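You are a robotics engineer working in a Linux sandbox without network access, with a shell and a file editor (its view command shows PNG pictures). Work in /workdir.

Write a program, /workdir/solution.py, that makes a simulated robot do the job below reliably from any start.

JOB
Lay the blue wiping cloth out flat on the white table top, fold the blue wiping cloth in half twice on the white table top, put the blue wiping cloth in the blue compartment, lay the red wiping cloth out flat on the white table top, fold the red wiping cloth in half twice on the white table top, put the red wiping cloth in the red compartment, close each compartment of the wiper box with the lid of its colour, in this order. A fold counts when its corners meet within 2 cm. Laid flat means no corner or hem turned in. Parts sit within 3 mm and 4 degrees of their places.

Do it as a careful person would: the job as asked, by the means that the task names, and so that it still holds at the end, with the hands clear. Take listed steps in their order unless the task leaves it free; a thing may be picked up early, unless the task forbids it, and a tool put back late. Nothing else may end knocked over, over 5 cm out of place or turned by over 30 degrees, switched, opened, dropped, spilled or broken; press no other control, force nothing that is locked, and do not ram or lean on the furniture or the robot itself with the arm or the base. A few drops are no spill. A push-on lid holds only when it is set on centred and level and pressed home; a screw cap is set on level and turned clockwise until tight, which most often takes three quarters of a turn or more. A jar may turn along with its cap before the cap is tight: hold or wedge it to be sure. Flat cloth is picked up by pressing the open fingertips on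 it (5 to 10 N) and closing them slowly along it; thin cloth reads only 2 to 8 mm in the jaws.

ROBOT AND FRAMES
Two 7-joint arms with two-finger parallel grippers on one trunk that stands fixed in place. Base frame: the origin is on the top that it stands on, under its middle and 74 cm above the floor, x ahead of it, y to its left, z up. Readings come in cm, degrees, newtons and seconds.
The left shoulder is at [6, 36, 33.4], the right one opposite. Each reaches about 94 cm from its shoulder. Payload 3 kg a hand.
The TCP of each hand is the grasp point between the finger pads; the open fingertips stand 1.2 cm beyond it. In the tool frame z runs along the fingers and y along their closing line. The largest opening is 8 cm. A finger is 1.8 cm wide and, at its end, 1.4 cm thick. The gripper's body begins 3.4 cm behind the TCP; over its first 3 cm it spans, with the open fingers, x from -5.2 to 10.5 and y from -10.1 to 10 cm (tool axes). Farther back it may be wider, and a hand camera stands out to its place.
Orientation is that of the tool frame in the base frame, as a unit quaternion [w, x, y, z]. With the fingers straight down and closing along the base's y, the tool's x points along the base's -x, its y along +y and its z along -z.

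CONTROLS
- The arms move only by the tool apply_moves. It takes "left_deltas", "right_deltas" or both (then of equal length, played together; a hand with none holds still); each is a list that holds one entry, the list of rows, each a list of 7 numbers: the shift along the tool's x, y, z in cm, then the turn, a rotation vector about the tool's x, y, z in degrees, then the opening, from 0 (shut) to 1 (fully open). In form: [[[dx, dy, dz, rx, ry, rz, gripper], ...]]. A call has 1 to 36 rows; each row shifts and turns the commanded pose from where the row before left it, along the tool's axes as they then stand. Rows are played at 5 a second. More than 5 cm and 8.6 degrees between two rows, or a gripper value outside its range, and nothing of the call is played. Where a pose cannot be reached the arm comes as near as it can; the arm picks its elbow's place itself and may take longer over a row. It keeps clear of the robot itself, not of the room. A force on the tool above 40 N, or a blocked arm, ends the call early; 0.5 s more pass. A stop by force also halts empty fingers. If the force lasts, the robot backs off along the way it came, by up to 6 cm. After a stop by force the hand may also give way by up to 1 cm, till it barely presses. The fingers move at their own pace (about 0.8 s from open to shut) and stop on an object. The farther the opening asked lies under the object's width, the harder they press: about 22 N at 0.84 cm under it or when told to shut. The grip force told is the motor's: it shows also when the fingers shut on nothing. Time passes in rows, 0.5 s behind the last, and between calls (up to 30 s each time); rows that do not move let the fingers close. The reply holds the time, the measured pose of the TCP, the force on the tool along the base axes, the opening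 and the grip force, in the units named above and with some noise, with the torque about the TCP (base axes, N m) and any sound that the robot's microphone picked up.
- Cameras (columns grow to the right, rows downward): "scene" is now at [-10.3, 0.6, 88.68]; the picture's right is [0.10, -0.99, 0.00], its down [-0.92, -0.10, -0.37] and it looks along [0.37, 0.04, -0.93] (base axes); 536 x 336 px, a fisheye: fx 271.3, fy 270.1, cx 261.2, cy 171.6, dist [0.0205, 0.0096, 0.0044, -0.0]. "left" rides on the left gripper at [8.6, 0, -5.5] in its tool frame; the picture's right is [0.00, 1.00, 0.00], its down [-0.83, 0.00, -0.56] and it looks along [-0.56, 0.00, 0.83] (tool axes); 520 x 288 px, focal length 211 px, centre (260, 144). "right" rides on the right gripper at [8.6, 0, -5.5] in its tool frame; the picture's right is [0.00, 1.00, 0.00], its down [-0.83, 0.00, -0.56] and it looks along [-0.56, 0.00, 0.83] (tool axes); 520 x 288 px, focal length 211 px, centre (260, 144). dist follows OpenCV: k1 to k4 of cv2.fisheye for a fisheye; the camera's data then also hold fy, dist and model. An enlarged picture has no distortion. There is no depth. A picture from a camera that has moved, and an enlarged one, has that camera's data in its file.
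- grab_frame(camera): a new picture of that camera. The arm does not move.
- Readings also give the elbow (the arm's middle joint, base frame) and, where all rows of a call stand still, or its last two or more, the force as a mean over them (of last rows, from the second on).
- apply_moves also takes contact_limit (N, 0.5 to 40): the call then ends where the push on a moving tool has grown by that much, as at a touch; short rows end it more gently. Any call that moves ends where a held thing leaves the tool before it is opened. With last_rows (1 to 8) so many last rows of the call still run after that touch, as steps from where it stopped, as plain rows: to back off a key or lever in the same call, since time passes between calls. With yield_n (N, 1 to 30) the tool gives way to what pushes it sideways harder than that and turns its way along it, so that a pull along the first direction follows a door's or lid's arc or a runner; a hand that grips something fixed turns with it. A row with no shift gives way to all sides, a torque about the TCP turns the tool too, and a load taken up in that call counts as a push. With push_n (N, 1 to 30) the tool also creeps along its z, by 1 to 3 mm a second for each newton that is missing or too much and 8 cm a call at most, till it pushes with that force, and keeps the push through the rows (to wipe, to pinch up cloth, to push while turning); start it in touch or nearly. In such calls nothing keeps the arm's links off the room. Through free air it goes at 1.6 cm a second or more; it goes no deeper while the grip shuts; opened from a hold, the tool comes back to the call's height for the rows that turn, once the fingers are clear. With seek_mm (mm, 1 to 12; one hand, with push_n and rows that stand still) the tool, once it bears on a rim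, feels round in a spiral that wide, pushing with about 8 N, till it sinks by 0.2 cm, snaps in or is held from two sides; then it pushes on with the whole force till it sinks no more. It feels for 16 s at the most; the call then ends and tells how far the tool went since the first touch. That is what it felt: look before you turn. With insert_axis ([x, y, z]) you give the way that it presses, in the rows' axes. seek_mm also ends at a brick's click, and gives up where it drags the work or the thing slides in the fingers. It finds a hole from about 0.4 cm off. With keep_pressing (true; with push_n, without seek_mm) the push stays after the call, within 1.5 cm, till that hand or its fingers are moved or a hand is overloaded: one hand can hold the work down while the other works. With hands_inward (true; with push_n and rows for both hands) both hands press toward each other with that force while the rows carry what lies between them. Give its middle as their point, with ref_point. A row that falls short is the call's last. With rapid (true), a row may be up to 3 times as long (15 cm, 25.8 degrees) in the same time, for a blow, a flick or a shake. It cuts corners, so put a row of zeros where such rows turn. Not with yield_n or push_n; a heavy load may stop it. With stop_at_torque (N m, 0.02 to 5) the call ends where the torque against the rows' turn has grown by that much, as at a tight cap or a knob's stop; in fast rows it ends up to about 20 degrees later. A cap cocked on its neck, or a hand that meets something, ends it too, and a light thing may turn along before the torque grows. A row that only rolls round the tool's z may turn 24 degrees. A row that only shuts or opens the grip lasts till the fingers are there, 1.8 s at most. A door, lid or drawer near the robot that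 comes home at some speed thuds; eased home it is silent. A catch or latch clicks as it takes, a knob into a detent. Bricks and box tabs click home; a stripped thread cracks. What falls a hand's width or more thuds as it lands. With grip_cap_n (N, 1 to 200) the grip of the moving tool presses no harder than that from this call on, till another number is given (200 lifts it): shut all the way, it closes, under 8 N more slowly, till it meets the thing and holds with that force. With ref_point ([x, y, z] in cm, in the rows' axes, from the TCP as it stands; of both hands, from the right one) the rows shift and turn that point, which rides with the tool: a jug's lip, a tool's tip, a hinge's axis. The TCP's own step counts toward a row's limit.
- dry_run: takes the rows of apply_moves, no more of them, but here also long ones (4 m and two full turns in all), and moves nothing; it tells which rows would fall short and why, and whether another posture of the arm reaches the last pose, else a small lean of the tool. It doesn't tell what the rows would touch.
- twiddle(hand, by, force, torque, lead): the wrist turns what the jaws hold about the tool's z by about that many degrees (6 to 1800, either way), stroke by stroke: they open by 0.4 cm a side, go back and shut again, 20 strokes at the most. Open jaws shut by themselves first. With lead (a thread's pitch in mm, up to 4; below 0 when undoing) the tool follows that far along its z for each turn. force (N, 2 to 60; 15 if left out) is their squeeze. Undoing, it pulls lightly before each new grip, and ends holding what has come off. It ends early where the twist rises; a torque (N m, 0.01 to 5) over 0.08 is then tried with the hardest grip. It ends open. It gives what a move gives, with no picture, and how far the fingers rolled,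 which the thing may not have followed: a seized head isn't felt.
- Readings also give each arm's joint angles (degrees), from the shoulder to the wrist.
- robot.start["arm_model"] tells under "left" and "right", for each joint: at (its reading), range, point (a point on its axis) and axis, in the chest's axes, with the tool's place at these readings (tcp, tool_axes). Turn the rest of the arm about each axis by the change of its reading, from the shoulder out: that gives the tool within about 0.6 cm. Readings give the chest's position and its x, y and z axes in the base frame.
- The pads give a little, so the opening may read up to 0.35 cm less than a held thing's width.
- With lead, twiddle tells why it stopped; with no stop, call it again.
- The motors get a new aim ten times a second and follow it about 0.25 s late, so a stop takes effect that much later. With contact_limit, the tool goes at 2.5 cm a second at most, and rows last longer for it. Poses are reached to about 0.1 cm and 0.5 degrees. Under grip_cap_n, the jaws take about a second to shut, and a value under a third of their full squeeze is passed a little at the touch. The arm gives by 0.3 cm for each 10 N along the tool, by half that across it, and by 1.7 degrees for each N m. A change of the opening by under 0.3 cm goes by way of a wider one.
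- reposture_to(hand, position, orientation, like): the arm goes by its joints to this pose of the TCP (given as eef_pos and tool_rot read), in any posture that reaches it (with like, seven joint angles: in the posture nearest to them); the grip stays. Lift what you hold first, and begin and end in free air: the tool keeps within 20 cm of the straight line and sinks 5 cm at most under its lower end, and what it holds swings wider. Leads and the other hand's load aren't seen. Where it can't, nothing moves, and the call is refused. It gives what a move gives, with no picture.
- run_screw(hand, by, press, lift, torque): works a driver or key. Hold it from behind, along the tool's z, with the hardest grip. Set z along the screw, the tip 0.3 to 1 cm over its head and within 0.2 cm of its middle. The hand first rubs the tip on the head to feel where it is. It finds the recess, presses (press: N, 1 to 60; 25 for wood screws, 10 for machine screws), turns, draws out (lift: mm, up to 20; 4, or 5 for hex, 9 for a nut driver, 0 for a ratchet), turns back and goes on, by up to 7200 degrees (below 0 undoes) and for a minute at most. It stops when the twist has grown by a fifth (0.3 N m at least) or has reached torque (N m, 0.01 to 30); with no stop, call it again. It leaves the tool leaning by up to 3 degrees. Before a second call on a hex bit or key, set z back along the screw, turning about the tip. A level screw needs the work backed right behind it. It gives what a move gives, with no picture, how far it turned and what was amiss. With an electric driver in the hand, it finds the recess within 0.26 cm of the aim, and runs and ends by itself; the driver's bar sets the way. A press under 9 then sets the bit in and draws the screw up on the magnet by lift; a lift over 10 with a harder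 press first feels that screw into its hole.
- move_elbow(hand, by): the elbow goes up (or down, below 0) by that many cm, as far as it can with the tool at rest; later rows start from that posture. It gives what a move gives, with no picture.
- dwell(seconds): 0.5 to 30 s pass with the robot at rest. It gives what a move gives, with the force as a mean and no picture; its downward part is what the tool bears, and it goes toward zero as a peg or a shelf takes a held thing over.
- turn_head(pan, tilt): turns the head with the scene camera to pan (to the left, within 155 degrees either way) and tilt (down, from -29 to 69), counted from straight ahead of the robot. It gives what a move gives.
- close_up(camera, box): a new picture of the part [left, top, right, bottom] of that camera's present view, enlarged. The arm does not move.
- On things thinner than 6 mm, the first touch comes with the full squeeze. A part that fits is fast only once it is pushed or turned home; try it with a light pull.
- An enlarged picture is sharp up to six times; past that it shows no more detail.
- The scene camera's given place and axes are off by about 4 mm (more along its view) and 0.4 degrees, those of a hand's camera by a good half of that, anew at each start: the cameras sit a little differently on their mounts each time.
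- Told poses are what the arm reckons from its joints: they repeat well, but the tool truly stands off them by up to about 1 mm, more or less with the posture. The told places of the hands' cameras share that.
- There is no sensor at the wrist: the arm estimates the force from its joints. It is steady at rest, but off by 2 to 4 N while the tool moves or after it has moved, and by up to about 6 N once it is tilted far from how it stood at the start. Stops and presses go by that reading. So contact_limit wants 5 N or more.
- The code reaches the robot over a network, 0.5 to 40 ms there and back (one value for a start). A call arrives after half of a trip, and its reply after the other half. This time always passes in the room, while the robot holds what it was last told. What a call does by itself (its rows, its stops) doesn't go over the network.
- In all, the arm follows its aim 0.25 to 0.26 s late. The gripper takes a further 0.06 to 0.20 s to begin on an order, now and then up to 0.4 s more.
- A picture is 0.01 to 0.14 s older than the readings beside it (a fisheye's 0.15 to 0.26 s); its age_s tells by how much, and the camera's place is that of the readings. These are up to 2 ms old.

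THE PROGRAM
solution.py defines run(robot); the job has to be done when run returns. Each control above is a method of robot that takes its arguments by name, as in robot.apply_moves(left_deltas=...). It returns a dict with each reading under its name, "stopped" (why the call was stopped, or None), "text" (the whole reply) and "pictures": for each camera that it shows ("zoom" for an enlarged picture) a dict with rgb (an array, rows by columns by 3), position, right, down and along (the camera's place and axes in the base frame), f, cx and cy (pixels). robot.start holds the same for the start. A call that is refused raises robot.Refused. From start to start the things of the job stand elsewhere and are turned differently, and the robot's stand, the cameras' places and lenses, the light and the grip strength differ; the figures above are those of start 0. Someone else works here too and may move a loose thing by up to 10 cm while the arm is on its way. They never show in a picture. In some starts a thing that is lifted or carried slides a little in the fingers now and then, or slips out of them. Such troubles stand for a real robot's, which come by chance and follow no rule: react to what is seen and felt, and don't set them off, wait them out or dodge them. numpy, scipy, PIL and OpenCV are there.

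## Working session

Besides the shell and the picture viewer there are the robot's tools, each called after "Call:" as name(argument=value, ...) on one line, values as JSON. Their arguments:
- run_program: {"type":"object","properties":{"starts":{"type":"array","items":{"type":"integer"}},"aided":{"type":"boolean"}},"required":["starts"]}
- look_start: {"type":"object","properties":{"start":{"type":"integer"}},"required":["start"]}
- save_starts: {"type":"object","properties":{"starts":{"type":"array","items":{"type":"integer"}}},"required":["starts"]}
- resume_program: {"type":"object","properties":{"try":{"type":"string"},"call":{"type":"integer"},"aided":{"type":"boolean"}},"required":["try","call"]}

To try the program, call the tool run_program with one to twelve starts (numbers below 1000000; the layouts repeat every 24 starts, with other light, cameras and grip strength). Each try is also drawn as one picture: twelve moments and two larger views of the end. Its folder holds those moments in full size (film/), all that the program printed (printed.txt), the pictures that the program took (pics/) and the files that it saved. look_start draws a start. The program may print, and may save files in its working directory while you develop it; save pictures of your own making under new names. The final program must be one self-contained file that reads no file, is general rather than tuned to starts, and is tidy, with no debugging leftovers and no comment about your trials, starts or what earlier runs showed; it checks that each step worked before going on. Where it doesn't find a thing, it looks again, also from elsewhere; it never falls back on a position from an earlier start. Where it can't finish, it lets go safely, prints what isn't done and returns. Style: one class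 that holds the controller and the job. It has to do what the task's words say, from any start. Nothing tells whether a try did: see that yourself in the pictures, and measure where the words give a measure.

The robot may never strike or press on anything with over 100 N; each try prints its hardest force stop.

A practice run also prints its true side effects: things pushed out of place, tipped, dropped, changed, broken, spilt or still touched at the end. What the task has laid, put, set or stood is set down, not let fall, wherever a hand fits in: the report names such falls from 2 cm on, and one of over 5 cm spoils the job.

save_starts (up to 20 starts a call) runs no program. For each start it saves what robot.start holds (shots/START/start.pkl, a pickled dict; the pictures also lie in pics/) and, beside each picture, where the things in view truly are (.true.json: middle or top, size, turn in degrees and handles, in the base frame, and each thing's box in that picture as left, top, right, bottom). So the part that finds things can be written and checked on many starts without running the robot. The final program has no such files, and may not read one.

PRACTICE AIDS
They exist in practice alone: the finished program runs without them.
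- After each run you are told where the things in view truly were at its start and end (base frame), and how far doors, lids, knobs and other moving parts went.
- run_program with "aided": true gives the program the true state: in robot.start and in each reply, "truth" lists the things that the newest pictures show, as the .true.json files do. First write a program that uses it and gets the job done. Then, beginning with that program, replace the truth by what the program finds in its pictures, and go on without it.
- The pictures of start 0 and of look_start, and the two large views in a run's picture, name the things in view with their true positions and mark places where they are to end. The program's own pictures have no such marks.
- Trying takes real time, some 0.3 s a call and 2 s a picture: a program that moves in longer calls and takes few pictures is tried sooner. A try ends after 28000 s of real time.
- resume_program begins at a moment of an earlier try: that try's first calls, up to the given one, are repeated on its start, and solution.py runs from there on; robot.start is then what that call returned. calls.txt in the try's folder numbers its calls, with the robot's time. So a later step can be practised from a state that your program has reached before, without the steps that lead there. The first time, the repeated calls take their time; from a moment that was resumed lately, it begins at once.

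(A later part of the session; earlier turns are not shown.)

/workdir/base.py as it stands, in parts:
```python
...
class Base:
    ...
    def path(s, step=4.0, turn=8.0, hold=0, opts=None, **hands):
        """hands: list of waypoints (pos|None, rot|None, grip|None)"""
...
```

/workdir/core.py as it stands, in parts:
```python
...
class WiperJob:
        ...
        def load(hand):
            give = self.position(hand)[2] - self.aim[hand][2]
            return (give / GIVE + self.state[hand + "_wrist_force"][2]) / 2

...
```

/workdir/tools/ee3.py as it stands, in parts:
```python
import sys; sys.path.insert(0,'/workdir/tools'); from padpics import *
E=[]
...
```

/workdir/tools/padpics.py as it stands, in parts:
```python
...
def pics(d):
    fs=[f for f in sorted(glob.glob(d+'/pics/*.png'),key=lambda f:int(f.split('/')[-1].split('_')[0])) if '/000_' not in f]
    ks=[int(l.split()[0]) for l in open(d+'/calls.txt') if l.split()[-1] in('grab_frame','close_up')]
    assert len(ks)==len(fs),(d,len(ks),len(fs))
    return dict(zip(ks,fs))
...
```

```bash
cd /workdir && sed -n 271,570p core.py
```

```text
    @staticmethod
    def tint(view, colour):
        """How blue or how red each pixel is, whatever its brightness."""
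        red, green, blue = np.moveaxis(view.image, 2, 0)
        strong, weak = (blue, red) if colour == "blue" else (red, np.maximum(green, blue))
        return (strong - weak) / (strong + weak + 0.1)

    def painted(self, view, colour, least):
        """Where a view has at least that much of the colour, with lettering and thin lines closed over."""
        mask = (self.tint(view, colour) > least).astype(np.uint8)
        mask = cv2.morphologyEx(mask, cv2.MORPH_CLOSE, disc(1.1 * view.scale))
        return cv2.morphologyEx(mask, cv2.MORPH_OPEN, disc(1.5 * view.scale))

    @staticmethod
    def sample(view, layer, points):
        """A layer of a view at these points of the table; zero outside of the view."""
        x, y = np.moveaxis(np.round((points - view.low) * view.scale).astype(int), -1, 0)
        inside = (x >= 0) & (y >= 0) & (x < layer.shape[1]) & (y < layer.shape[0])
        return layer[y * inside, x * inside] * inside

    @staticmethod
    def outlines(view, mask, least):
        """The outlines, in cm, of the patches of a mask that cover at least that area; largest first."""
        contours = cv2.findContours(mask.astype(np.uint8), cv2.RETR_LIST, cv2.CHAIN_APPROX_NONE)[0]
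        outlines = [(contour[:, 0] / view.scale + view.low).astype(np.float32) for contour in contours]
        return sorted((line for line in outlines if cv2.contourArea(line) >= least), key=cv2.contourArea, reverse=True)

    def survey(self):
        """Take a scene picture; find the box and the far edge of the table in it, which bound the work place."""
        self.scene = self.picture("scene")
        view = self.top_view(self.scene, (5, 10), (70, 80), 3, 0.4, self.scene_shift)
        blues, reds = ([np.percentile(line, 90, axis=0) - OPENING / 2 + 0.2
                        for line in self.outlines(view, self.painted(view, colour, 0.3), 120)] for colour in COLOURS)
        pairs = [pair for pair in product(blues, reds) if np.linalg.norm(pair[0] - pair[1] - PITCH * AHEAD) < 5]
        if not pairs:
            return False
        if not self.seats or all(np.linalg.norm(self.seats[colour].middle - middle) > 2.5
                                 for colour, middle in zip(COLOURS, pairs[0])):
            self.seats = {colour: SimpleNamespace(middle=middle, angle=0.0) for colour, middle in zip(COLOURS, pairs[0])}
        if self.table_end is None:
            self.table_end = self.far_edge(self.scene, (50, self.lane - 20), (75, self.lane + 25), 4)
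        return True

    def far_edge(self, camera, low, high, scale):
        """The x within that window where the white of the table falls off."""
        bright = np.median(self.top_view(camera, low, high, scale, height=0).image.mean(2), 0)
        return low[0] + (np.argmax(bright[:-4] - bright[4:]) + 2) / scale

    # ------------------------------------------------------------------ seeing cloth

    def mark_cloth(self, view, colour):
        """Add to a view where the cloth is, and where it is without the white lines of its check."""
        tint = self.tint(view, colour)
        view.mask = cv2.morphologyEx((tint > 0.2).astype(np.uint8), cv2.MORPH_CLOSE, disc(1.1 * view.scale))
        plain = (tint > 0.2) & (tint > 0.72 * cv2.morphologyEx(tint, cv2.MORPH_CLOSE, disc(1.3 * view.scale)))
        view.plain = cv2.morphologyEx(plain.astype(np.uint8), cv2.MORPH_OPEN, disc(0.7 * view.scale))
        return view

    def rough_outline(self, colour):
        view = self.top_view(self.scene, (5, -60), (self.table_end + 5, self.box_side - 0.5), 3, shift=self.scene_shift)
        outlines = self.outlines(view, self.mark_cloth(view, colour).mask, 40)
        return outlines[0] if outlines else None

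    def find_cloth(self, colour):
        """A sharp top view of the cloth with its outline and its flat facets, or None."""
        for pan in (None, -35, 25, 0):
            if pan is not None:
                self.call("turn_head", pan=pan, tilt=58)
            self.survey()
            outline = self.rough_outline(colour)
            if outline is None:
                continue
            low, high = outline.min(0) - 4, outline.max(0) + 4
            zoom = self.enlarge("scene", self.scene, outline - self.scene_shift, 10)
            height = np.interp(cv2.contourArea(outline), [230, 430, 800], [1.0, 0.5, 0.2])
            cloth = self.read_cloth(self.top_view(zoom, low, high, 10, height, self.scene_shift), colour)
            if cloth:
                return cloth
        return None

    def read_cloth(self, view, colour):
        outlines = self.outlines(view, self.mark_cloth(view, colour).mask, 40)
        if not outlines:
            return None
        moments = cv2.moments(outlines[0])
        view.colour, view.outline, view.area = colour, outlines[0], moments["m00"]
        view.middle = np.array([moments["m10"], moments["m01"]]) / moments["m00"]
        view.facets = self.facets(view)
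        return view

    def facets(self, view):
        """The flat pieces of a cloth, largest first: whole squares of the check that share one lattice."""
        squares = []
        for outline in self.outlines(view, view.plain, 12):
            middle, sides, angle = cv2.minAreaRect(outline)
            whole = 3.5 < min(sides) and max(sides) < 5.4 and cv2.contourArea(outline) > 0.8 * sides[0] * sides[1]
            if whole and middle[0] < self.table_end - 2.5:
                squares.append((np.array(middle), angle))
        facets = []
        while squares:
            found = [(*squares.pop(), (0, 0))]
            for middle, angle, cell in found:
                for turn, (di, dj) in enumerate(WAYS):
                    expected = middle + CELL * heading(angle + 90 * turn)
                    for index, (other, other_angle) in enumerate(squares):
                        other_angle = nearest_turn(other_angle, angle, 90)
                        if np.linalg.norm(other - expected) < 0.9 and abs(other_angle - angle) < 12:
                            found.append((squares.pop(index)[0], other_angle, (cell[0] + di, cell[1] + dj)))
                            break
            middles, angles, cells = (np.array(column) for column in zip(*found))
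            seen, ideal = (middles - middles.mean(0)) @ [1, 1j], (cells - cells.mean(0)) @ [1, 1j]
            first = heading(np.angle(seen @ ideal.conj(), deg=True) if len(found) > 1 else angles[0])
            axes = np.array([first, across(first)])
            facets.append(SimpleNamespace(axes=axes, cells=cells, middles=middles,
                                          origin=middles.mean(0) - CELL * cells.mean(0) @ axes))
        return sorted(facets, key=lambda facet: -len(facet.cells))

    def borders_table(self, cloth, middle, outward):
        """Whether bare table lies beyond that side of a square of the check."""
        band = [middle + depth * outward + along * across(outward) for depth in (3.2, 4.2) for along in (-1.5, 0, 1.5)]
        return self.sample(cloth, cloth.mask, np.array(band)).sum() <= 1

    def hems(self, cloth):
        """Stretches of the outline that run along a row of flat squares; free counts the squares that reach it."""
        hems = []
        for facet, way in product(cloth.facets, WAYS):
            outward = way @ facet.axes
            row = facet.middles[facet.cells @ way == (facet.cells @ way).max()]
            places = (cloth.outline - row.mean(0)) @ np.transpose([outward, across(outward)])
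            places = np.roll(places, -np.argmin(np.hypot(places[:, 0] - CELL / 2, 4 * places[:, 1])), 0)
            astray = np.abs(places[:, 0] - places[0, 0]) > 1.6 + 0.12 * np.abs(places[:, 1])
            if 1 < places[0, 0] < 7 and astray.any():
                hems.append(SimpleNamespace(middle=row.mean(0), outward=outward, squares=len(row),
                                            places=places[np.arange(-np.argmax(astray[::-1]), np.argmax(astray))],
                                            free=sum(self.borders_table(cloth, middle, outward) for middle in row)))
        return hems

    def rectangle(self, cloth, cells):
        """Where the largest facet lies if it spans that many squares, and how far the outline strays from that."""
        if not cloth.facets:
            return None
        facet = cloth.facets[0]
        span = np.ptp(facet.cells, axis=0) + 1
        if sorted(span) != sorted(cells):
            return None
        middle = facet.origin + CELL * (facet.cells.min(0) + facet.cells.max(0)) / 2 @ facet.axes
        border = [np.roll([side, along], k) for k in (0, 1) for side in (-1, 1) for along in np.linspace(-1, 1, 31)]
        border = middle + (border * (span * CELL / 2 - 0.25)) @ facet.axes
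        # Hems stand up a little, so the scene camera sees them farther off than the squares.
        depths = np.array([cv2.pointPolygonTest(cloth.outline, tuple(point + 0.3 * AHEAD), True) for point in border])
        return SimpleNamespace(middle=middle, axes=facet.axes[np.argsort(-span)], squares=len(facet.cells),
                               border=border, depths=depths, lack=-depths.min(), excess=depths.max())

    def fits(self, cloth, cells, lack, excess):
        """Whether the cloth lies as a rectangle of that many squares, with its edge no farther in or out than that."""
        shape = self.rectangle(cloth, cells)
        return bool(shape) and shape.squares >= 0.83 * np.prod(cells) and shape.lack < lack and shape.excess < excess

    def jutting_strip(self, cloth):
        """The near end and the way of a cloth that is neatly folded once and juts out past the table; else None."""
        strip = self.rectangle(cloth, (5, 3))
        if not strip or strip.squares < 12:
            return None
        strip.way = strip.axes[0] * np.sign(strip.axes[0][0])
        strip.end = strip.middle - 12.3 * strip.way
        strip.jut = strip.end[0] + 29.6 - self.table_end
        sides = [strip.end + 26 * strip.way + side * across(strip.way) for side in (-7.25, 7.25)]
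        depths = np.r_[strip.depths[(strip.border - strip.middle) @ strip.way < 12],
                       [cv2.pointPolygonTest(cloth.outline, tuple(point), True) for point in sides]]
        strip.stray = np.abs(depths).max()
        return strip if abs(bearing(strip.way)) < 5 and 1.2 < strip.jut < 3.3 and strip.stray < 1.4 else None

    def read_pad(self, view):
        """The top of a cloth folded twice: a square whose four white lines run on between eight more plain ones."""
        lines = [np.roll([side, along], k) for k in (0, 1) for side in (-2.5, 2.5) for along in np.linspace(-5.3, 5.3, 25)]
        insides = list(product((-4.8, -3.8, 0, 3.8, 4.8), repeat=2))
        far_from_lines = cv2.erode(view.plain, disc(1.3 * view.scale))
        for facet in view.facets:
            for middle in facet.middles:
                if (self.sample(view, far_from_lines, middle + lines @ facet.axes).mean() < 0.05
                        and self.sample(view, view.plain, middle + insides @ facet.axes).mean() > 0.9):
                    return SimpleNamespace(middle=middle, axes=facet.axes, colour=view.colour)
        return None

    def look_aslant(self, hand, corner, outward):
        """A picture of a hand's camera from beyond that corner, in which whatever stands up seems to lie farther in."""
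        self.move({hand: self.arc(hand, pose(corner + 7 * outward, 15, bearing(-outward), (0, 0), 8), 15)}, hold=2)
        return self.picture(hand)

    def corner_shortfall(self, cloth):
        """How much the far right corner of a flat cloth curls up; at the second fold the jaws would turn it in."""
        square = self.rectangle(cloth, (6, 6))
        corner = max(square.border, key=lambda point: point @ (AHEAD - LEFT))
        outward = unit(corner - square.middle)
        camera = self.look_aslant("right", corner, outward)
        seen = self.read_cloth(self.top_view(camera, corner - 12, corner + 12, 10), cloth.colour)
        if not seen or not seen.facets:
            return 0
        inner = min(seen.facets[0].middles, key=lambda middle: np.linalg.norm(middle - corner + 10.25 * outward))
        return 10.25 - ((seen.outline - inner) @ outward).max()

    def corner_tips(self, camera, corner, outward, colour):
        """Where the left hand sees the tips of a folded cloth on the table: that of the top layer, and the outermost."""
        zoom = self.enlarge("left", camera, corner - outward + 4 * WAYS, 20)
        view = self.top_view(zoom, corner - outward - 4, corner - outward + 4, 20)
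        tint, edges = self.tint(view, colour), view.scale * np.hypot(*np.gradient(np.log(view.image.min(2) + 0.15)))
        top = cv2.morphologyEx(((tint > 0.15) & (edges < 0.6)).astype(np.uint8), cv2.MORPH_OPEN, disc(21))
        whole = cv2.morphologyEx(((tint > 0.07) | (edges > 0.8)).astype(np.uint8), cv2.MORPH_CLOSE, disc(11))
        return [line[np.argmax(line @ outward)] + blur * outward
                for mask, blur in ((top, 0.8), (whole, -0.4)) for line in self.outlines(view, mask, 2)[:1]]

    def corner_gap(self, pad, above):
        """How far the top corner of a folded cloth is from the bottom one; a second view gives its height."""
        outward = unit(across(pad.way) - pad.way)
        corner = pad.middle + 10.3 * outward
        first = self.corner_tips(above, corner, outward, pad.colour)
        aslant = self.look_aslant("left", corner, outward)
        second = self.corner_tips(aslant, corner, outward, pad.colour)
        if len(first + second) < 4:
            return np.inf
        slopes = [(camera["position"][:2] - corner) / camera["position"][2] for camera in (above, aslant)]
        height = (first[0] - second[0]) @ outward / ((slopes[1] - slopes[0]) @ outward) + 0.15
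        return np.linalg.norm([*(second[0] + height * slopes[1] - second[1]), height])

    def neat_pad(self, cloth):
        """Where the cloth lies if it is folded twice, to a clean square whose corners meet; else None."""
        above = self.look_down(cloth.middle)
        view = self.top_view(above, cloth.middle - 12, cloth.middle + 12, 10, 0.9)
        pad = self.read_cloth(view, cloth.colour) and self.read_pad(view)
        if not pad:
            return None
        pad.way = max(*pad.axes, *-pad.axes, key=lambda axis: axis @ AHEAD)
        places = (view.outline - pad.middle) @ np.transpose([pad.way, across(pad.way)])
        spine = places[:, 0].max()      # what the upper half has too much here, the lower half lacks at the hems
        pad.jut = pad.middle[0] + spine - self.table_end
        clean = spine < 7.6 and np.abs(places).max() < 8.6
        return pad if clean and self.corner_gap(pad, above) < 1.8 else None

    # ------------------------------------------------------------------ handling cloth

    def grasp_pose(self, hand, xy, closing, yaw_near=None, splay=0, gap=4):
        """The pose above a pinch that closes along that line, or None where the hand cannot work.

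        The wrist leans back by the splay only as far as it stays clear of its shoulder: an arm that is folded up
        all the way swings its elbow out behind the robot.
        """
        yaw = nearest_turn(bearing(closing) - 90, -70 * SIDE[hand] if yaw_near is None else yaw_near, 180)
        body = max((x * heading(yaw) + y * across(heading(yaw)))[1] for x in (-10.5, 5.2) for y in (-10, 10))
        leans = [lean for lean in np.arange(-splay, 36)[:, None] * heading(yaw) if self.easy_lean(hand, xy + lean / 2.5) < 1]
        if not leans or xy[0] > self.table_end - 2 or xy[1] + body > self.box_side:
            return None
        return pose(xy, 10, yaw, leans[0], gap)

    def sight_cloth(self, hand, cloth):
        """A top view by the hand's camera, with how well it knows the cloth again and how far off from where it was seen."""
        xy = self.aim[hand][:2]
        view = self.mark_cloth(self.top_view(self.picture(hand), xy - 7, xy + 6.95, 10, cloth.height), cloth.colour)
        expected = cv2.getRectSubPix(cloth.plain.astype(np.float32), (190, 190), tuple((xy - 0.05 - cloth.low) * 10))
        blurred = [cv2.GaussianBlur(layer.astype(np.float32), (0, 0), 2.5) for layer in (expected, view.plain)]
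        match = cv2.resize(cv2.matchTemplate(*blurred, cv2.TM_CCOEFF_NORMED), (255, 255), interpolation=cv2.INTER_CUBIC)
        _, view.likeness, _, place = cv2.minMaxLoc(match)
        view.shift = (127 - np.array(place)) / 50
        return view

    def line_offset(self, view, colour, spot, closing):
        """How far from the spot, along the closing line, the white line lies that runs between the fingers."""
        offsets = np.linspace(-0.9, 0.9, 37)
        points = spot + offsets[:, None] * closing + np.linspace(-0.5, 0.5, 9)[:, None, None] * across(closing)
        tints = self.sample(view, self.tint(view, colour), points).mean(0)
        return np.average(offsets, weights=np.maximum(np.median(tints) - tints, 1e-3) ** 2)

    def true_spots(self, grasps, cloth, on_line):
        """Where the hands' cameras see the spots that were chosen in a view of the cloth; None if it has moved."""
        views = {hand: self.sight_cloth(hand, cloth) for hand in grasps}
        best = max(views.values(), key=lambda view: view.likeness)
        if best.likeness < 0.7 or min(view.likeness for view in views.values()) < 0.55:
            return None
        self.scene_shift = np.clip(self.scene_shift + 0.7 * best.shift, -3, 3)
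        spots = {}
        for hand, view in views.items():
            closing = across(heading(grasps[hand][3]))
            spot = grasps[hand][:2] + best.shift + (view.likeness > 0.9) * (view.shift - best.shift) @ closing * closing
            spots[hand] = spot + (on_line and self.line_offset(view, cloth.colour, spot, closing)) * closing
        return spots

    def pinch(self, grasps, cloth=None, thickness=0.0, force=8, slowly=False):
        """Press the open fingertips on the cloth and shut them; with a view of it, check and trim the aim first."""
        if not self.travel(grasps):
            return False
        spots = self.true_spots(grasps, cloth, slowly) if cloth else {hand: grasp[:2] for hand, grasp in grasps.items()}
        if not spots:
            return False
        hover = TOUCH + thickness + 0.8
        if not self.move({hand: [pose(xy, hover + 2), pose(z=hover)] for hand, xy in spots.items()}, step=3, hold=1):
            return False
        self.press(spots, TOUCH + thickness, force)
        self.shut(grasps, slowly)
        self.move({hand: [pose(z=self.position(hand)[2] + 1.5, gap=0)] for hand in grasps})
        return self.holding(grasps)
```

```bash
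cd /workdir && sed -n 570,868p core.py; cat tools/off.py
```

```text
    def press(self, spots, height, force):
        """Lower hands that hover over these spots to that height, and on until each bears with about that force."""
        def load(hand):
            give = self.position(hand)[2] - self.aim[hand][2]
            return (give / GIVE + self.state[hand + "_wrist_force"][2]) / 2

        for hand in spots:
            self.aim[hand][:3] = self.position(hand) - (0, 0, GIVE * max(0, self.state[hand + "_wrist_force"][2] - 4))
        wanted = {hand: force + np.clip(load(hand), -2, 2) for hand in spots}
        steps = {hand: self.aim[hand][2] - height if load(hand) < 5 else 0 for hand in spots}
        for _ in range(6):
            self.move({hand: [pose(xy, max(0.8, self.aim[hand][2] - steps[hand]))] for hand, xy in spots.items()}, step=0.3)
            steps = {hand: (wanted[hand] - load(hand)) * GIVE * 1.2 for hand in spots}
            if all(abs(step) < 0.08 for step in steps.values()):
                break

    def shut(self, hands, slowly):
        """Shut the jaws, and ease off where that presses too hard. Rows at rest wait for the fingers, which is slower."""
        def strokes():
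            return int(max(0, *map(self.width, hands)) / 0.65) + 1

        changes = {hand: pose((0, 0), 0 if slowly else 0.03, 0, (0, 0), -self.aim[hand][6]) for hand in hands}
        paths = {hand: self.aim[hand] + np.linspace(0, change, strokes() + 1) for hand, change in changes.items()}
        for _ in range(7):
            if self.move({hand: path[-strokes():] for hand, path in paths.items()}):
                break
            for path in paths.values():
                path[:, 2] += 0.05

    def holding(self, hands):
        return all(self.width(hand) > EMPTY for hand in hands)

    def let_go(self):
        """Set whatever the hands still hold down on the work place, and open them."""
        shut = [hand for hand in HANDS if self.aim[hand][6] < 1]
        if not shut:
            return
        if any(self.holding([hand]) and self.aim[hand][2] > 7 for hand in shut):
            shift = (self.table_end - 20, self.lane) - np.mean([self.aim[hand][:2] for hand in shut], 0)
            self.move({hand: [pose(self.aim[hand][:2] + shift), pose(z=5)] for hand in shut}, step=3)
        self.move({hand: [pose(gap=6), pose(z=max(self.aim[hand][2], 10))] for hand in shut})

    def lead_pair(self, stations, splay=0, **options):
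        """Lead both hands, as far apart as they are, through poses of their middle; at a yaw of 0 they stand abreast."""
        apart = self.aim["left"][:2] - self.aim["right"][:2]
        half = np.linalg.norm(apart) / 2 - 0.05
        paths = {hand: [] for hand in HANDS}
        for station, hand in product(stations, HANDS):
            outward = SIDE[hand] * across(heading(station[3]))
            yaw = self.aim[hand][3] + station[3] - bearing(-across(apart))
            lean = station[4:6] + splay * outward
            paths[hand].append(pose(station[:2] + half * outward, station[2], yaw, lean, station[6]))
        return self.move(paths, **options)

    def carry_pair(self, goal, splay=0):
        """Lift what both hands hold and carry it, evenly taut, to that pose of their middle."""
        start = (self.aim["left"] + self.aim["right"]) / 2
        start[3] = bearing(across(self.aim["right"][:2] - self.aim["left"][:2]))
        stations = np.linspace(start, goal, 7)
        stations[:, :2] = start[:2] + np.linspace(0, 1, 7)[:, None] ** 1.5 * (goal - start)[:2]
        stations[:, 2] = np.interp(range(7), [0, 4], [start[2], goal[2]])
        return self.lead_pair(stations[1:], splay, hold=3) and self.holding(HANDS)

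    def release_pair(self, station, way, splay):
        """Open both hands and move them on, so that the rear fingers stroke the pinched edge flat; then lift them."""
        self.held_edge = way
        lean = min(0, 1.5 * station[4:6] @ way) * way
        stations = [pose(station[:2] + ahead * way, station[2] + rise, station[3], lean + share * (station[4:6] - lean), 3.2)
                    for ahead, rise, share in ((0.5, 0, 1), (3, -0.2, 0.4), (6, -0.3, 0), (5, 5, 0), (-8, 8, 0))]
        return self.lead_pair(stations[:3], splay, step=1.3) and self.lead_pair(stations[3:], splay)

    def draw_in(self, length, y, onward, splay=0):
        """Let that length of cloth hang just past the table's far edge and draw it in: the edge wipes its hems out."""
        edge = np.array([self.table_end, y])
        above = pose(edge + 4 * AHEAD, length + 3.5, 0, (-10, 0), 0)
        ramp = ((4, 0.65 * length), (-0.1 * length, 0.4 * length), (-0.5 * length, 2.6 + 0.08 * length))
        stations = [pose(edge + x * AHEAD, z, 0, (-20, 0), 0) for x, z in ramp] + onward
        if self.carry_pair(above, splay) and self.lead_pair(stations, splay, step=2.5) and self.holding(HANDS):
            return True
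        # Whichever hand still has the cloth must haul all of it up, or it would slide off the table.
        inward = (self.table_end - 20 - (self.aim["left"][0] + self.aim["right"][0]) / 2) * AHEAD
        self.move({hand: [pose(self.aim[hand][:2] + inward, 36, lean=SIDE[hand] * splay * LEFT)] for hand in HANDS}, step=3)
        return False

    def spread(self, length, height, y, splay=0):
        """Lay out the cloth that both hands hold. Near the trunk the wrists have to lean away from it."""
        end = pose((self.table_end - length - 4, y), height, 0, (np.interp(length, [13, 27], [-20, 8]), 0), 0)
        return self.draw_in(length, y, [end], splay) and self.release_pair(end, -AHEAD, splay)

    @staticmethod
    def arm_room(right, left):
        """How near either hand comes to the line from the other shoulder to its hand."""
        shares = np.linspace(0, 1, 40)[:, None]
        return min(np.linalg.norm(SHOULDER[hand] + shares * (own - SHOULDER[hand]) - other, axis=1).min()
                   for hand, own, other in (("right", right, left), ("left", left, right)))

    def hem_plan(self, hem):
        """Pinches for both hands on a hem, as clear of its ends as there is room; None if there is too little."""
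        outs, alongs = hem.places.T
        for first, last in HEM_INSETS:
            ends = [np.argmin(np.abs(alongs - end) - 0.2 * outs) for end in (alongs.min() + first, alongs.max() - last)]
            spots = [hem.middle + (min(outs[end], 2.3 if hem.free else 7) - 0.9) * hem.outward
                     + alongs[end] * across(hem.outward) for end in ends]
            right, left = max(spots, spots[::-1], key=lambda pair: self.arm_room(*pair))
            room, along = self.arm_room(right, left), unit(left - right)
            splay = np.clip(2 * (21 - room), 0, 15)
            yaw = nearest_turn(bearing(along), 90, 360)
            grasps = {hand: self.grasp_pose(hand, xy, hem.outward, yaw - 90 - 90 * SIDE[hand], splay)
                      for hand, xy in zip(HANDS, (right, left))}
            lost = [splay + grasp[4:6] @ heading(grasp[3]) for grasp in grasps.values() if grasp is not None]
            if len(lost) == 2 and room - sum(lost) / 4 > (12 if along[1] > 0.5 and right[0] + left[0] > 72 else 13.8):
                worth = np.ptp(alongs) + hem.squares + 2 * hem.free + 2 * along[1] - 6 * hem.outward @ self.held_edge
                return SimpleNamespace(grasps=grasps, splay=splay, worth=worth)
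        return None

    def tip_grasp(self, hand, cloth, origin, least=0):
        """A pinch behind the tip that lies farthest from the origin, by choice a sharp and flat one; or None."""
        choices = []
        for tip in cv2.convexHull(cv2.approxPolyDP(cloth.outline, 1.0, True))[:, 0]:
            ring = tip + 4 * heading(np.arange(0, 360, 5)).T
            covered = ring[self.sample(cloth, cloth.mask, ring) > 0]
            if len(covered) < 6:
                continue
            inward = unit(covered.mean(0) - tip)
            spot = tip + 3.2 * inward
            # Cloth rises between the fingers best when they close along its weave.
            weave = [axis for facet in cloth.facets for axis in facet.axes
                     if np.linalg.norm(facet.middles - spot, axis=1).min() < 2]
            closing = max(weave, key=lambda axis: abs(axis @ across(inward)), default=across(inward))
            grasp = self.grasp_pose(hand, spot, closing, self.outward_yaw(hand, inward))
            if grasp is not None and np.linalg.norm(spot - origin) > least:
                worth = np.linalg.norm(tip - origin) + 4 * bool(weave) - 0.12 * max(18, len(covered))
                choices.append((worth + 2 * self.chance.random(), grasp))
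        return max(choices, key=lambda choice: choice[0], default=(0, None))[1]

    @staticmethod
    def outward_yaw(hand, inward):
        """The yaw that has the hand's camera over the tip of the cloth, as far as the wrist turns."""
        return -SIDE[hand] * np.clip(nearest_turn(-SIDE[hand] * bearing(inward), 70, 360), 20, 120)

    def pinch_tip(self, hand, cloth, origin, least=0):
        """Pinch a tip of the cloth, and try it again with wider jaws if they come up empty."""
        grasp = self.tip_grasp(hand, cloth, origin, least)
        return grasp is not None and any(self.pinch({hand: np.r_[grasp[:6], gap]}, thickness=0.2) for gap in (4, 5.5))

    def open_up(self, cloth):
        """Trail the cloth out from one of its tips; unless that frees a hem, spread it between this tip and its tail."""
        if not self.pinch_tip("right", cloth, cloth.middle + 3 * self.held_edge):
            return False
        end = np.array([self.table_end - 16, self.lane - 25])
        trail = [pose(end + before * LEFT, height) for before, height in TRAIL]
        hang = [pose(np.maximum(self.aim["right"][:2], (44, -np.inf)), 20, lean=(0, 0)),
                pose(end + 25 * LEFT, 43, 90), pose(trail[0][:2], 41)]
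        if not (self.move({"right": hang}, step=4, hold=4) and self.move({"right": trail}, step=3.5)):
            return False
        self.held_edge = -LEFT
        cloth = self.find_cloth(cloth.colour)
        if not cloth or any(hem.free > 2 and self.hem_plan(hem) for hem in self.hems(cloth)):
            return True
        if not self.pinch_tip("left", cloth, end, 15):
            return False
        apart = np.linalg.norm(self.aim["left"][:2] - end)
        return self.spread(np.interp(apart, [25, 35], [27, 21]), 2.8, self.lane + 1)

    def stroke(self, cloth):
        """Stroke outward over each place where the edge of a nearly flat cloth is turned in."""
        square, done = self.rectangle(cloth, (6, 6)), []
        for depth, point in sorted(zip(square.depths, square.border), key=lambda entry: entry[0]):
            if depth > -1.2 or any(np.linalg.norm(point - other) < 8 for other in done):
                continue
            done.append(point)
            outward = unit(point - square.middle)
            hand = min(HANDS, key=lambda hand: abs(np.linalg.norm(point - SHOULDER[hand]) - 50))
            start = self.grasp_pose(hand, point - min(16, 5 - 2 * depth) * outward, across(outward), gap=0)
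            if start is not None and self.travel({hand: start}):
                self.move({hand: [pose(z=TOUCH + 1)]})
                self.move({hand: [pose(z=TOUCH + 0.2), pose(point + outward), pose(z=3)]}, step=0.8)
            self.park()
        return bool(done)

    def clear_work_place(self, colour, cloth):
        """Set the other cloth aside if it is in the way and there is room; tell whether anything was tried."""
        outline = self.rough_outline(colour)
        aside = np.array([self.table_end - 17, self.lane - 42])
        if outline is None or not ((outline[:, 0] > 18) & (outline[:, 1] > self.lane - 26)).any():
            return False
        if cloth.outline[:, 1].min() < self.lane - 31 or cloth.middle[1] < self.lane - 12:
            return False
        spot = outline.mean(0)
        spot = SHOULDER["right"] + unit(spot - SHOULDER["right"]) * max(21, np.linalg.norm(spot - SHOULDER["right"]))
        grasp = self.grasp_pose("right", spot, across(spot - SHOULDER["right"]), 40, gap=7)
        if grasp is not None and self.pinch({"right": grasp}, thickness=0.4, force=3):
            self.move({"right": [pose(z=12), pose(SHOULDER["right"] + 24 * AHEAD, 14, 0, 27 * AHEAD),
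                                 pose(aside + 4 * AHEAD, 14, lean=(0, 0)), pose(aside, 5)]})
        return True

    def smooth(self, cloth, afresh, misses):
        """Spread the cloth from a hem, by choice the one across from the last; else open it up."""
        plans = list(filter(None, map(self.hem_plan, self.hems(cloth))))
        if not plans or afresh:
            return self.open_up(cloth)
        plan = max(plans, key=lambda plan: plan.worth + (5 + 10 * misses) * self.chance.random())
        return self.pinch(plan.grasps, cloth) and self.spread(27, 2.4, self.lane + 3.5, plan.splay)

    def crease_grasps(self, cloth):
        """Pinches for both hands on the ends of the flat cloth's middle line; None if there is no room for them."""
        square = self.rectangle(cloth, (6, 6))
        crease = max(*square.axes, *-square.axes, key=lambda axis: axis @ LEFT)
        grasps = {hand: self.grasp_pose(hand, square.middle + 13.2 * SIDE[hand] * crease, across(crease),
                                        bearing(crease) - 90 - 90 * SIDE[hand], gap=3.8) for hand in HANDS}
        return grasps if all(grasp is not None for grasp in grasps.values()) else None

    def fold_once(self, cloth):
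        """Lift the flat cloth by its middle line, lay both halves down together and swing one end out past the table."""
        edge = np.array([self.table_end, self.lane + 6])
        swing = [pose(edge + (x, y) + 13.2 * (across(heading(yaw)) - LEFT), 2.6, yaw, -lean * heading(yaw), 0)
                 for x, y, yaw, lean in SWING]
        return (self.pinch(self.crease_grasps(cloth), cloth, slowly=True)
                and self.draw_in(13, edge[1], swing) and self.release_pair(swing[-1], -LEFT, 0))

    def scoop(self, y):
        """The poses that bring the outer finger up from under cloth that juts out past the table, and shut the jaws."""
        lean, stations = 38, []
        for *tip, gap in SCOOP:
            x, z = tip + 1.15 * heading(90 - lean) - gap / 2 * heading(-lean)
            stations.append(pose((self.table_end + x, y), z, 0, (lean, 0), gap))
        return stations

    def strip_bounds(self, colour, middle, tint):
        """Least and greatest x and y of the strip's left half round that point; a low tint takes in its pale underside."""
        view = self.top_view(self.picture("left"), middle - (6, -2), middle + (6, 12), 10, 0.4)
        outlines = self.outlines(view, self.painted(view, colour, tint), 8)
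        return np.percentile(outlines[0], (10, 90), axis=0) if outlines else np.full((2, 2), np.inf)

    def fold_again(self, strip, colour):
        """Scoop up both layers of the end that juts out past the table, and lay it onto the other end."""
        splay, edge = 16, np.array([self.table_end, (strip.end + 28 * strip.way)[1]])
        self.travel({hand: pose(edge + 6.2 * SIDE[hand] * LEFT, 10, -90 * SIDE[hand], splay * SIDE[hand] * LEFT, 8)
                     for hand in HANDS})
        far_end = self.strip_bounds(colour, edge - 2 * AHEAD, 0.2)[1] - 7.4 * LEFT
        if np.abs(far_end - edge - 1.7 * AHEAD).max() > 1.2:
            return False
        edge[1] = far_end[1]
        scoop = self.scoop(edge[1])
        page = [pose(edge + x * AHEAD, z, 0, (lean, 0), 0) for x, z, lean in PAGE]
        if not (self.lead_pair(scoop[:2], splay, step=2) and self.lead_pair(scoop[2:], splay, step=0.4, hold=2)
                and self.holding(HANDS) and self.lead_pair(page, splay, step=2)):
            return False
        end = self.strip_bounds(colour, edge - 17 * AHEAD, 0.07).diagonal() - 7.3 * LEFT
        if np.abs(end - edge + 17 * AHEAD).max() > 4:
            return False
        # A strip that is askew in the jaws lies askew, and its held end is turned as far the other way.
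        way = unit((-27, end[1] - edge[1]))
        lay = [pose(end - short * way - 7.4 * way[1] * AHEAD, z, 2 * bearing(-way), 22 * way, 0)
               for short, z in ((3.9, 6.5), (2.05, 3))]
        return (self.lead_pair(lay, splay, step=2)
                and self.release_pair(lay[-1] + pose((0, 0), 0.5, 0, (0, 0), 0), way, splay))

    def slide_to_edge(self, pad):
        """Press on the folded cloth and slide it until its spine juts out past the table, in easy reach of the left arm."""
        y = min(SHOULDER["left"][1] - 24.5, self.seats["blue"].middle[1] - 23)
        goal = pose((pad.middle[0] + JUT - pad.jut, y), yaw=-45)
        if not self.travel({"left": pose(pad.middle, 10, bearing(pad.way) - 45, (0, 0), 7)}):
            return False
        self.move({"left": [pose(z=TOUCH + 1.5)]}, step=3, hold=1)
        self.press({"left": pad.middle}, TOUCH + 0.25, 8)
        return self.move({"left": [goal, pose(z=4)]}, step=0.5)

    def stow(self, pad):
        """Scoop the folded cloth up by its spine and draw it, borne from below, over the wall into its compartment."""
        seat = self.find_seat(pad.colour)
        if not seat:
            return False
        aside = 0.8 * self.easy_lean("left", seat.middle)       # the lean that the wrist needs at the end
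        scoop = self.scoop(pad.middle[1]) + pose((0, 0), 0, -90 - aside / 3, -aside * LEFT, 0)
        scoop[:, 2] = np.maximum(scoop[:, 2], 0.5)
        scoop[:-1, 0] += 0.1 + aside / 70       # a finger that leans aside would catch under the table with its corner
        if not (self.travel({"left": np.r_[scoop[0, :2], 10, scoop[0, 3:]]}) and self.move({"left": scoop[:2]}, step=2)
                and self.move({"left": scoop[2:]}, step=0.4, hold=2) and self.holding(["left"])):
            return False
        way = across(heading(seat.angle))
        turn = [pose(pad.middle + 3.5 * heading(yaw + 90) - 5 * share, 4.5, yaw,
                     aside * heading(yaw) + 15 * heading(yaw + 90))
                for share, yaw in np.linspace((0, -90), (1, seat.angle), 5)]
        lay = [pose(seat.middle + ahead * way, z, lean=aside * heading(seat.angle)) for ahead, z in STOW_LAY]
        return (self.move({"left": turn + lay}, step=1.6)
                and self.move({"left": [pose(gap=3), pose(seat.middle + 4 * way, 6), pose(z=12)]}, step=1.5))

    def lies_stowed(self, colour):
        """Whether the folded cloth lies clear of the walls of its compartment, with no hem slipped out from under it."""
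        camera = self.look_down(self.seats[colour].middle)
        seat = self.read_seat(camera, self.seats[colour])
        if not seat:
            return False
        view = self.top_view(camera, seat.middle - 11, seat.middle + 11, 10, 1.3)
        pad = self.read_cloth(view, colour) and self.read_pad(view)
        if not pad:
            return False
import sys; sys.path.insert(0,'/workdir')
import json, importlib, core
from core import *
def load(f):
    c=json.load(open(f[:-4]+'.json')); c={k:(np.array(v) if isinstance(v,list) else v) for k,v in c.items()}
    c['rgb']=cv2.imread(f)[:,:,::-1].copy(); return c
J=WiperJob.__new__(WiperJob); J.scene_shift=np.zeros(2); J.table_end=62; J.chance=np.random.default_rng(0); J.seats={c:SimpleNamespace(middle=np.array([x,39.]),angle=0.) for c,x in zip(COLOURS,(48.3,28.7))}
def show(view): return np.clip(view.image*190,0,255).astype(np.uint8)[:,:,::-1].copy()
def up(im): return np.ascontiguousarray(im.transpose(1,0,2)[::-1,::-1])
import glob
def cloth_at(run,n,colour='blue'):
    """n-th close-up (1-based) of a run"""
    f=sorted(glob.glob(f'/workdir/runs/{run}/pics/*_zoom.png'),key=lambda f:int(f.split('/')[-1].split('_')[0]))[n-1]
    return J.read_cloth(J.top_view(load(f),(15,-35),(66,27),10),colour)
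```

```bash
cd /workdir && cat > tools/sheet101.py <<'E'
import sys; sys.path.insert(0,'/workdir/tools'); from padpics import *
d=sys.argv[1]; out=sys.argv[2]
P=pics(d)
T={int(l.split()[0]):float(l.split()[1]) for l in open(d+'/calls.txt')}
ims=[]
for k,f in P.items():
    if f.endswith('_zoom.png'):
        c=json.load(open(f[:-4]+'.json'))
        if c['position'][2]>60:
            im=cv2.resize(cv2.imread(f),(150,150),interpolation=cv2.INTER_AREA)
            cv2.putText(im,f'{k} {T[k]:.0f}s',(2,12),0,0.42,(0,0,0),1)
            ims.append(im)
n=12
ims=ims+[ims[0]*0]*(-len(ims)%n); cv2.imwrite(out,np.vstack([np.hstack(ims[i:i+n]) for i in range(0,len(ims),n)]))
E
python3 tools/sheet101.py runs/101_start7204 view/a.png; python3 tools/sheet101.py runs/101_start7218 view/b.png
```

```text
(no output)
```

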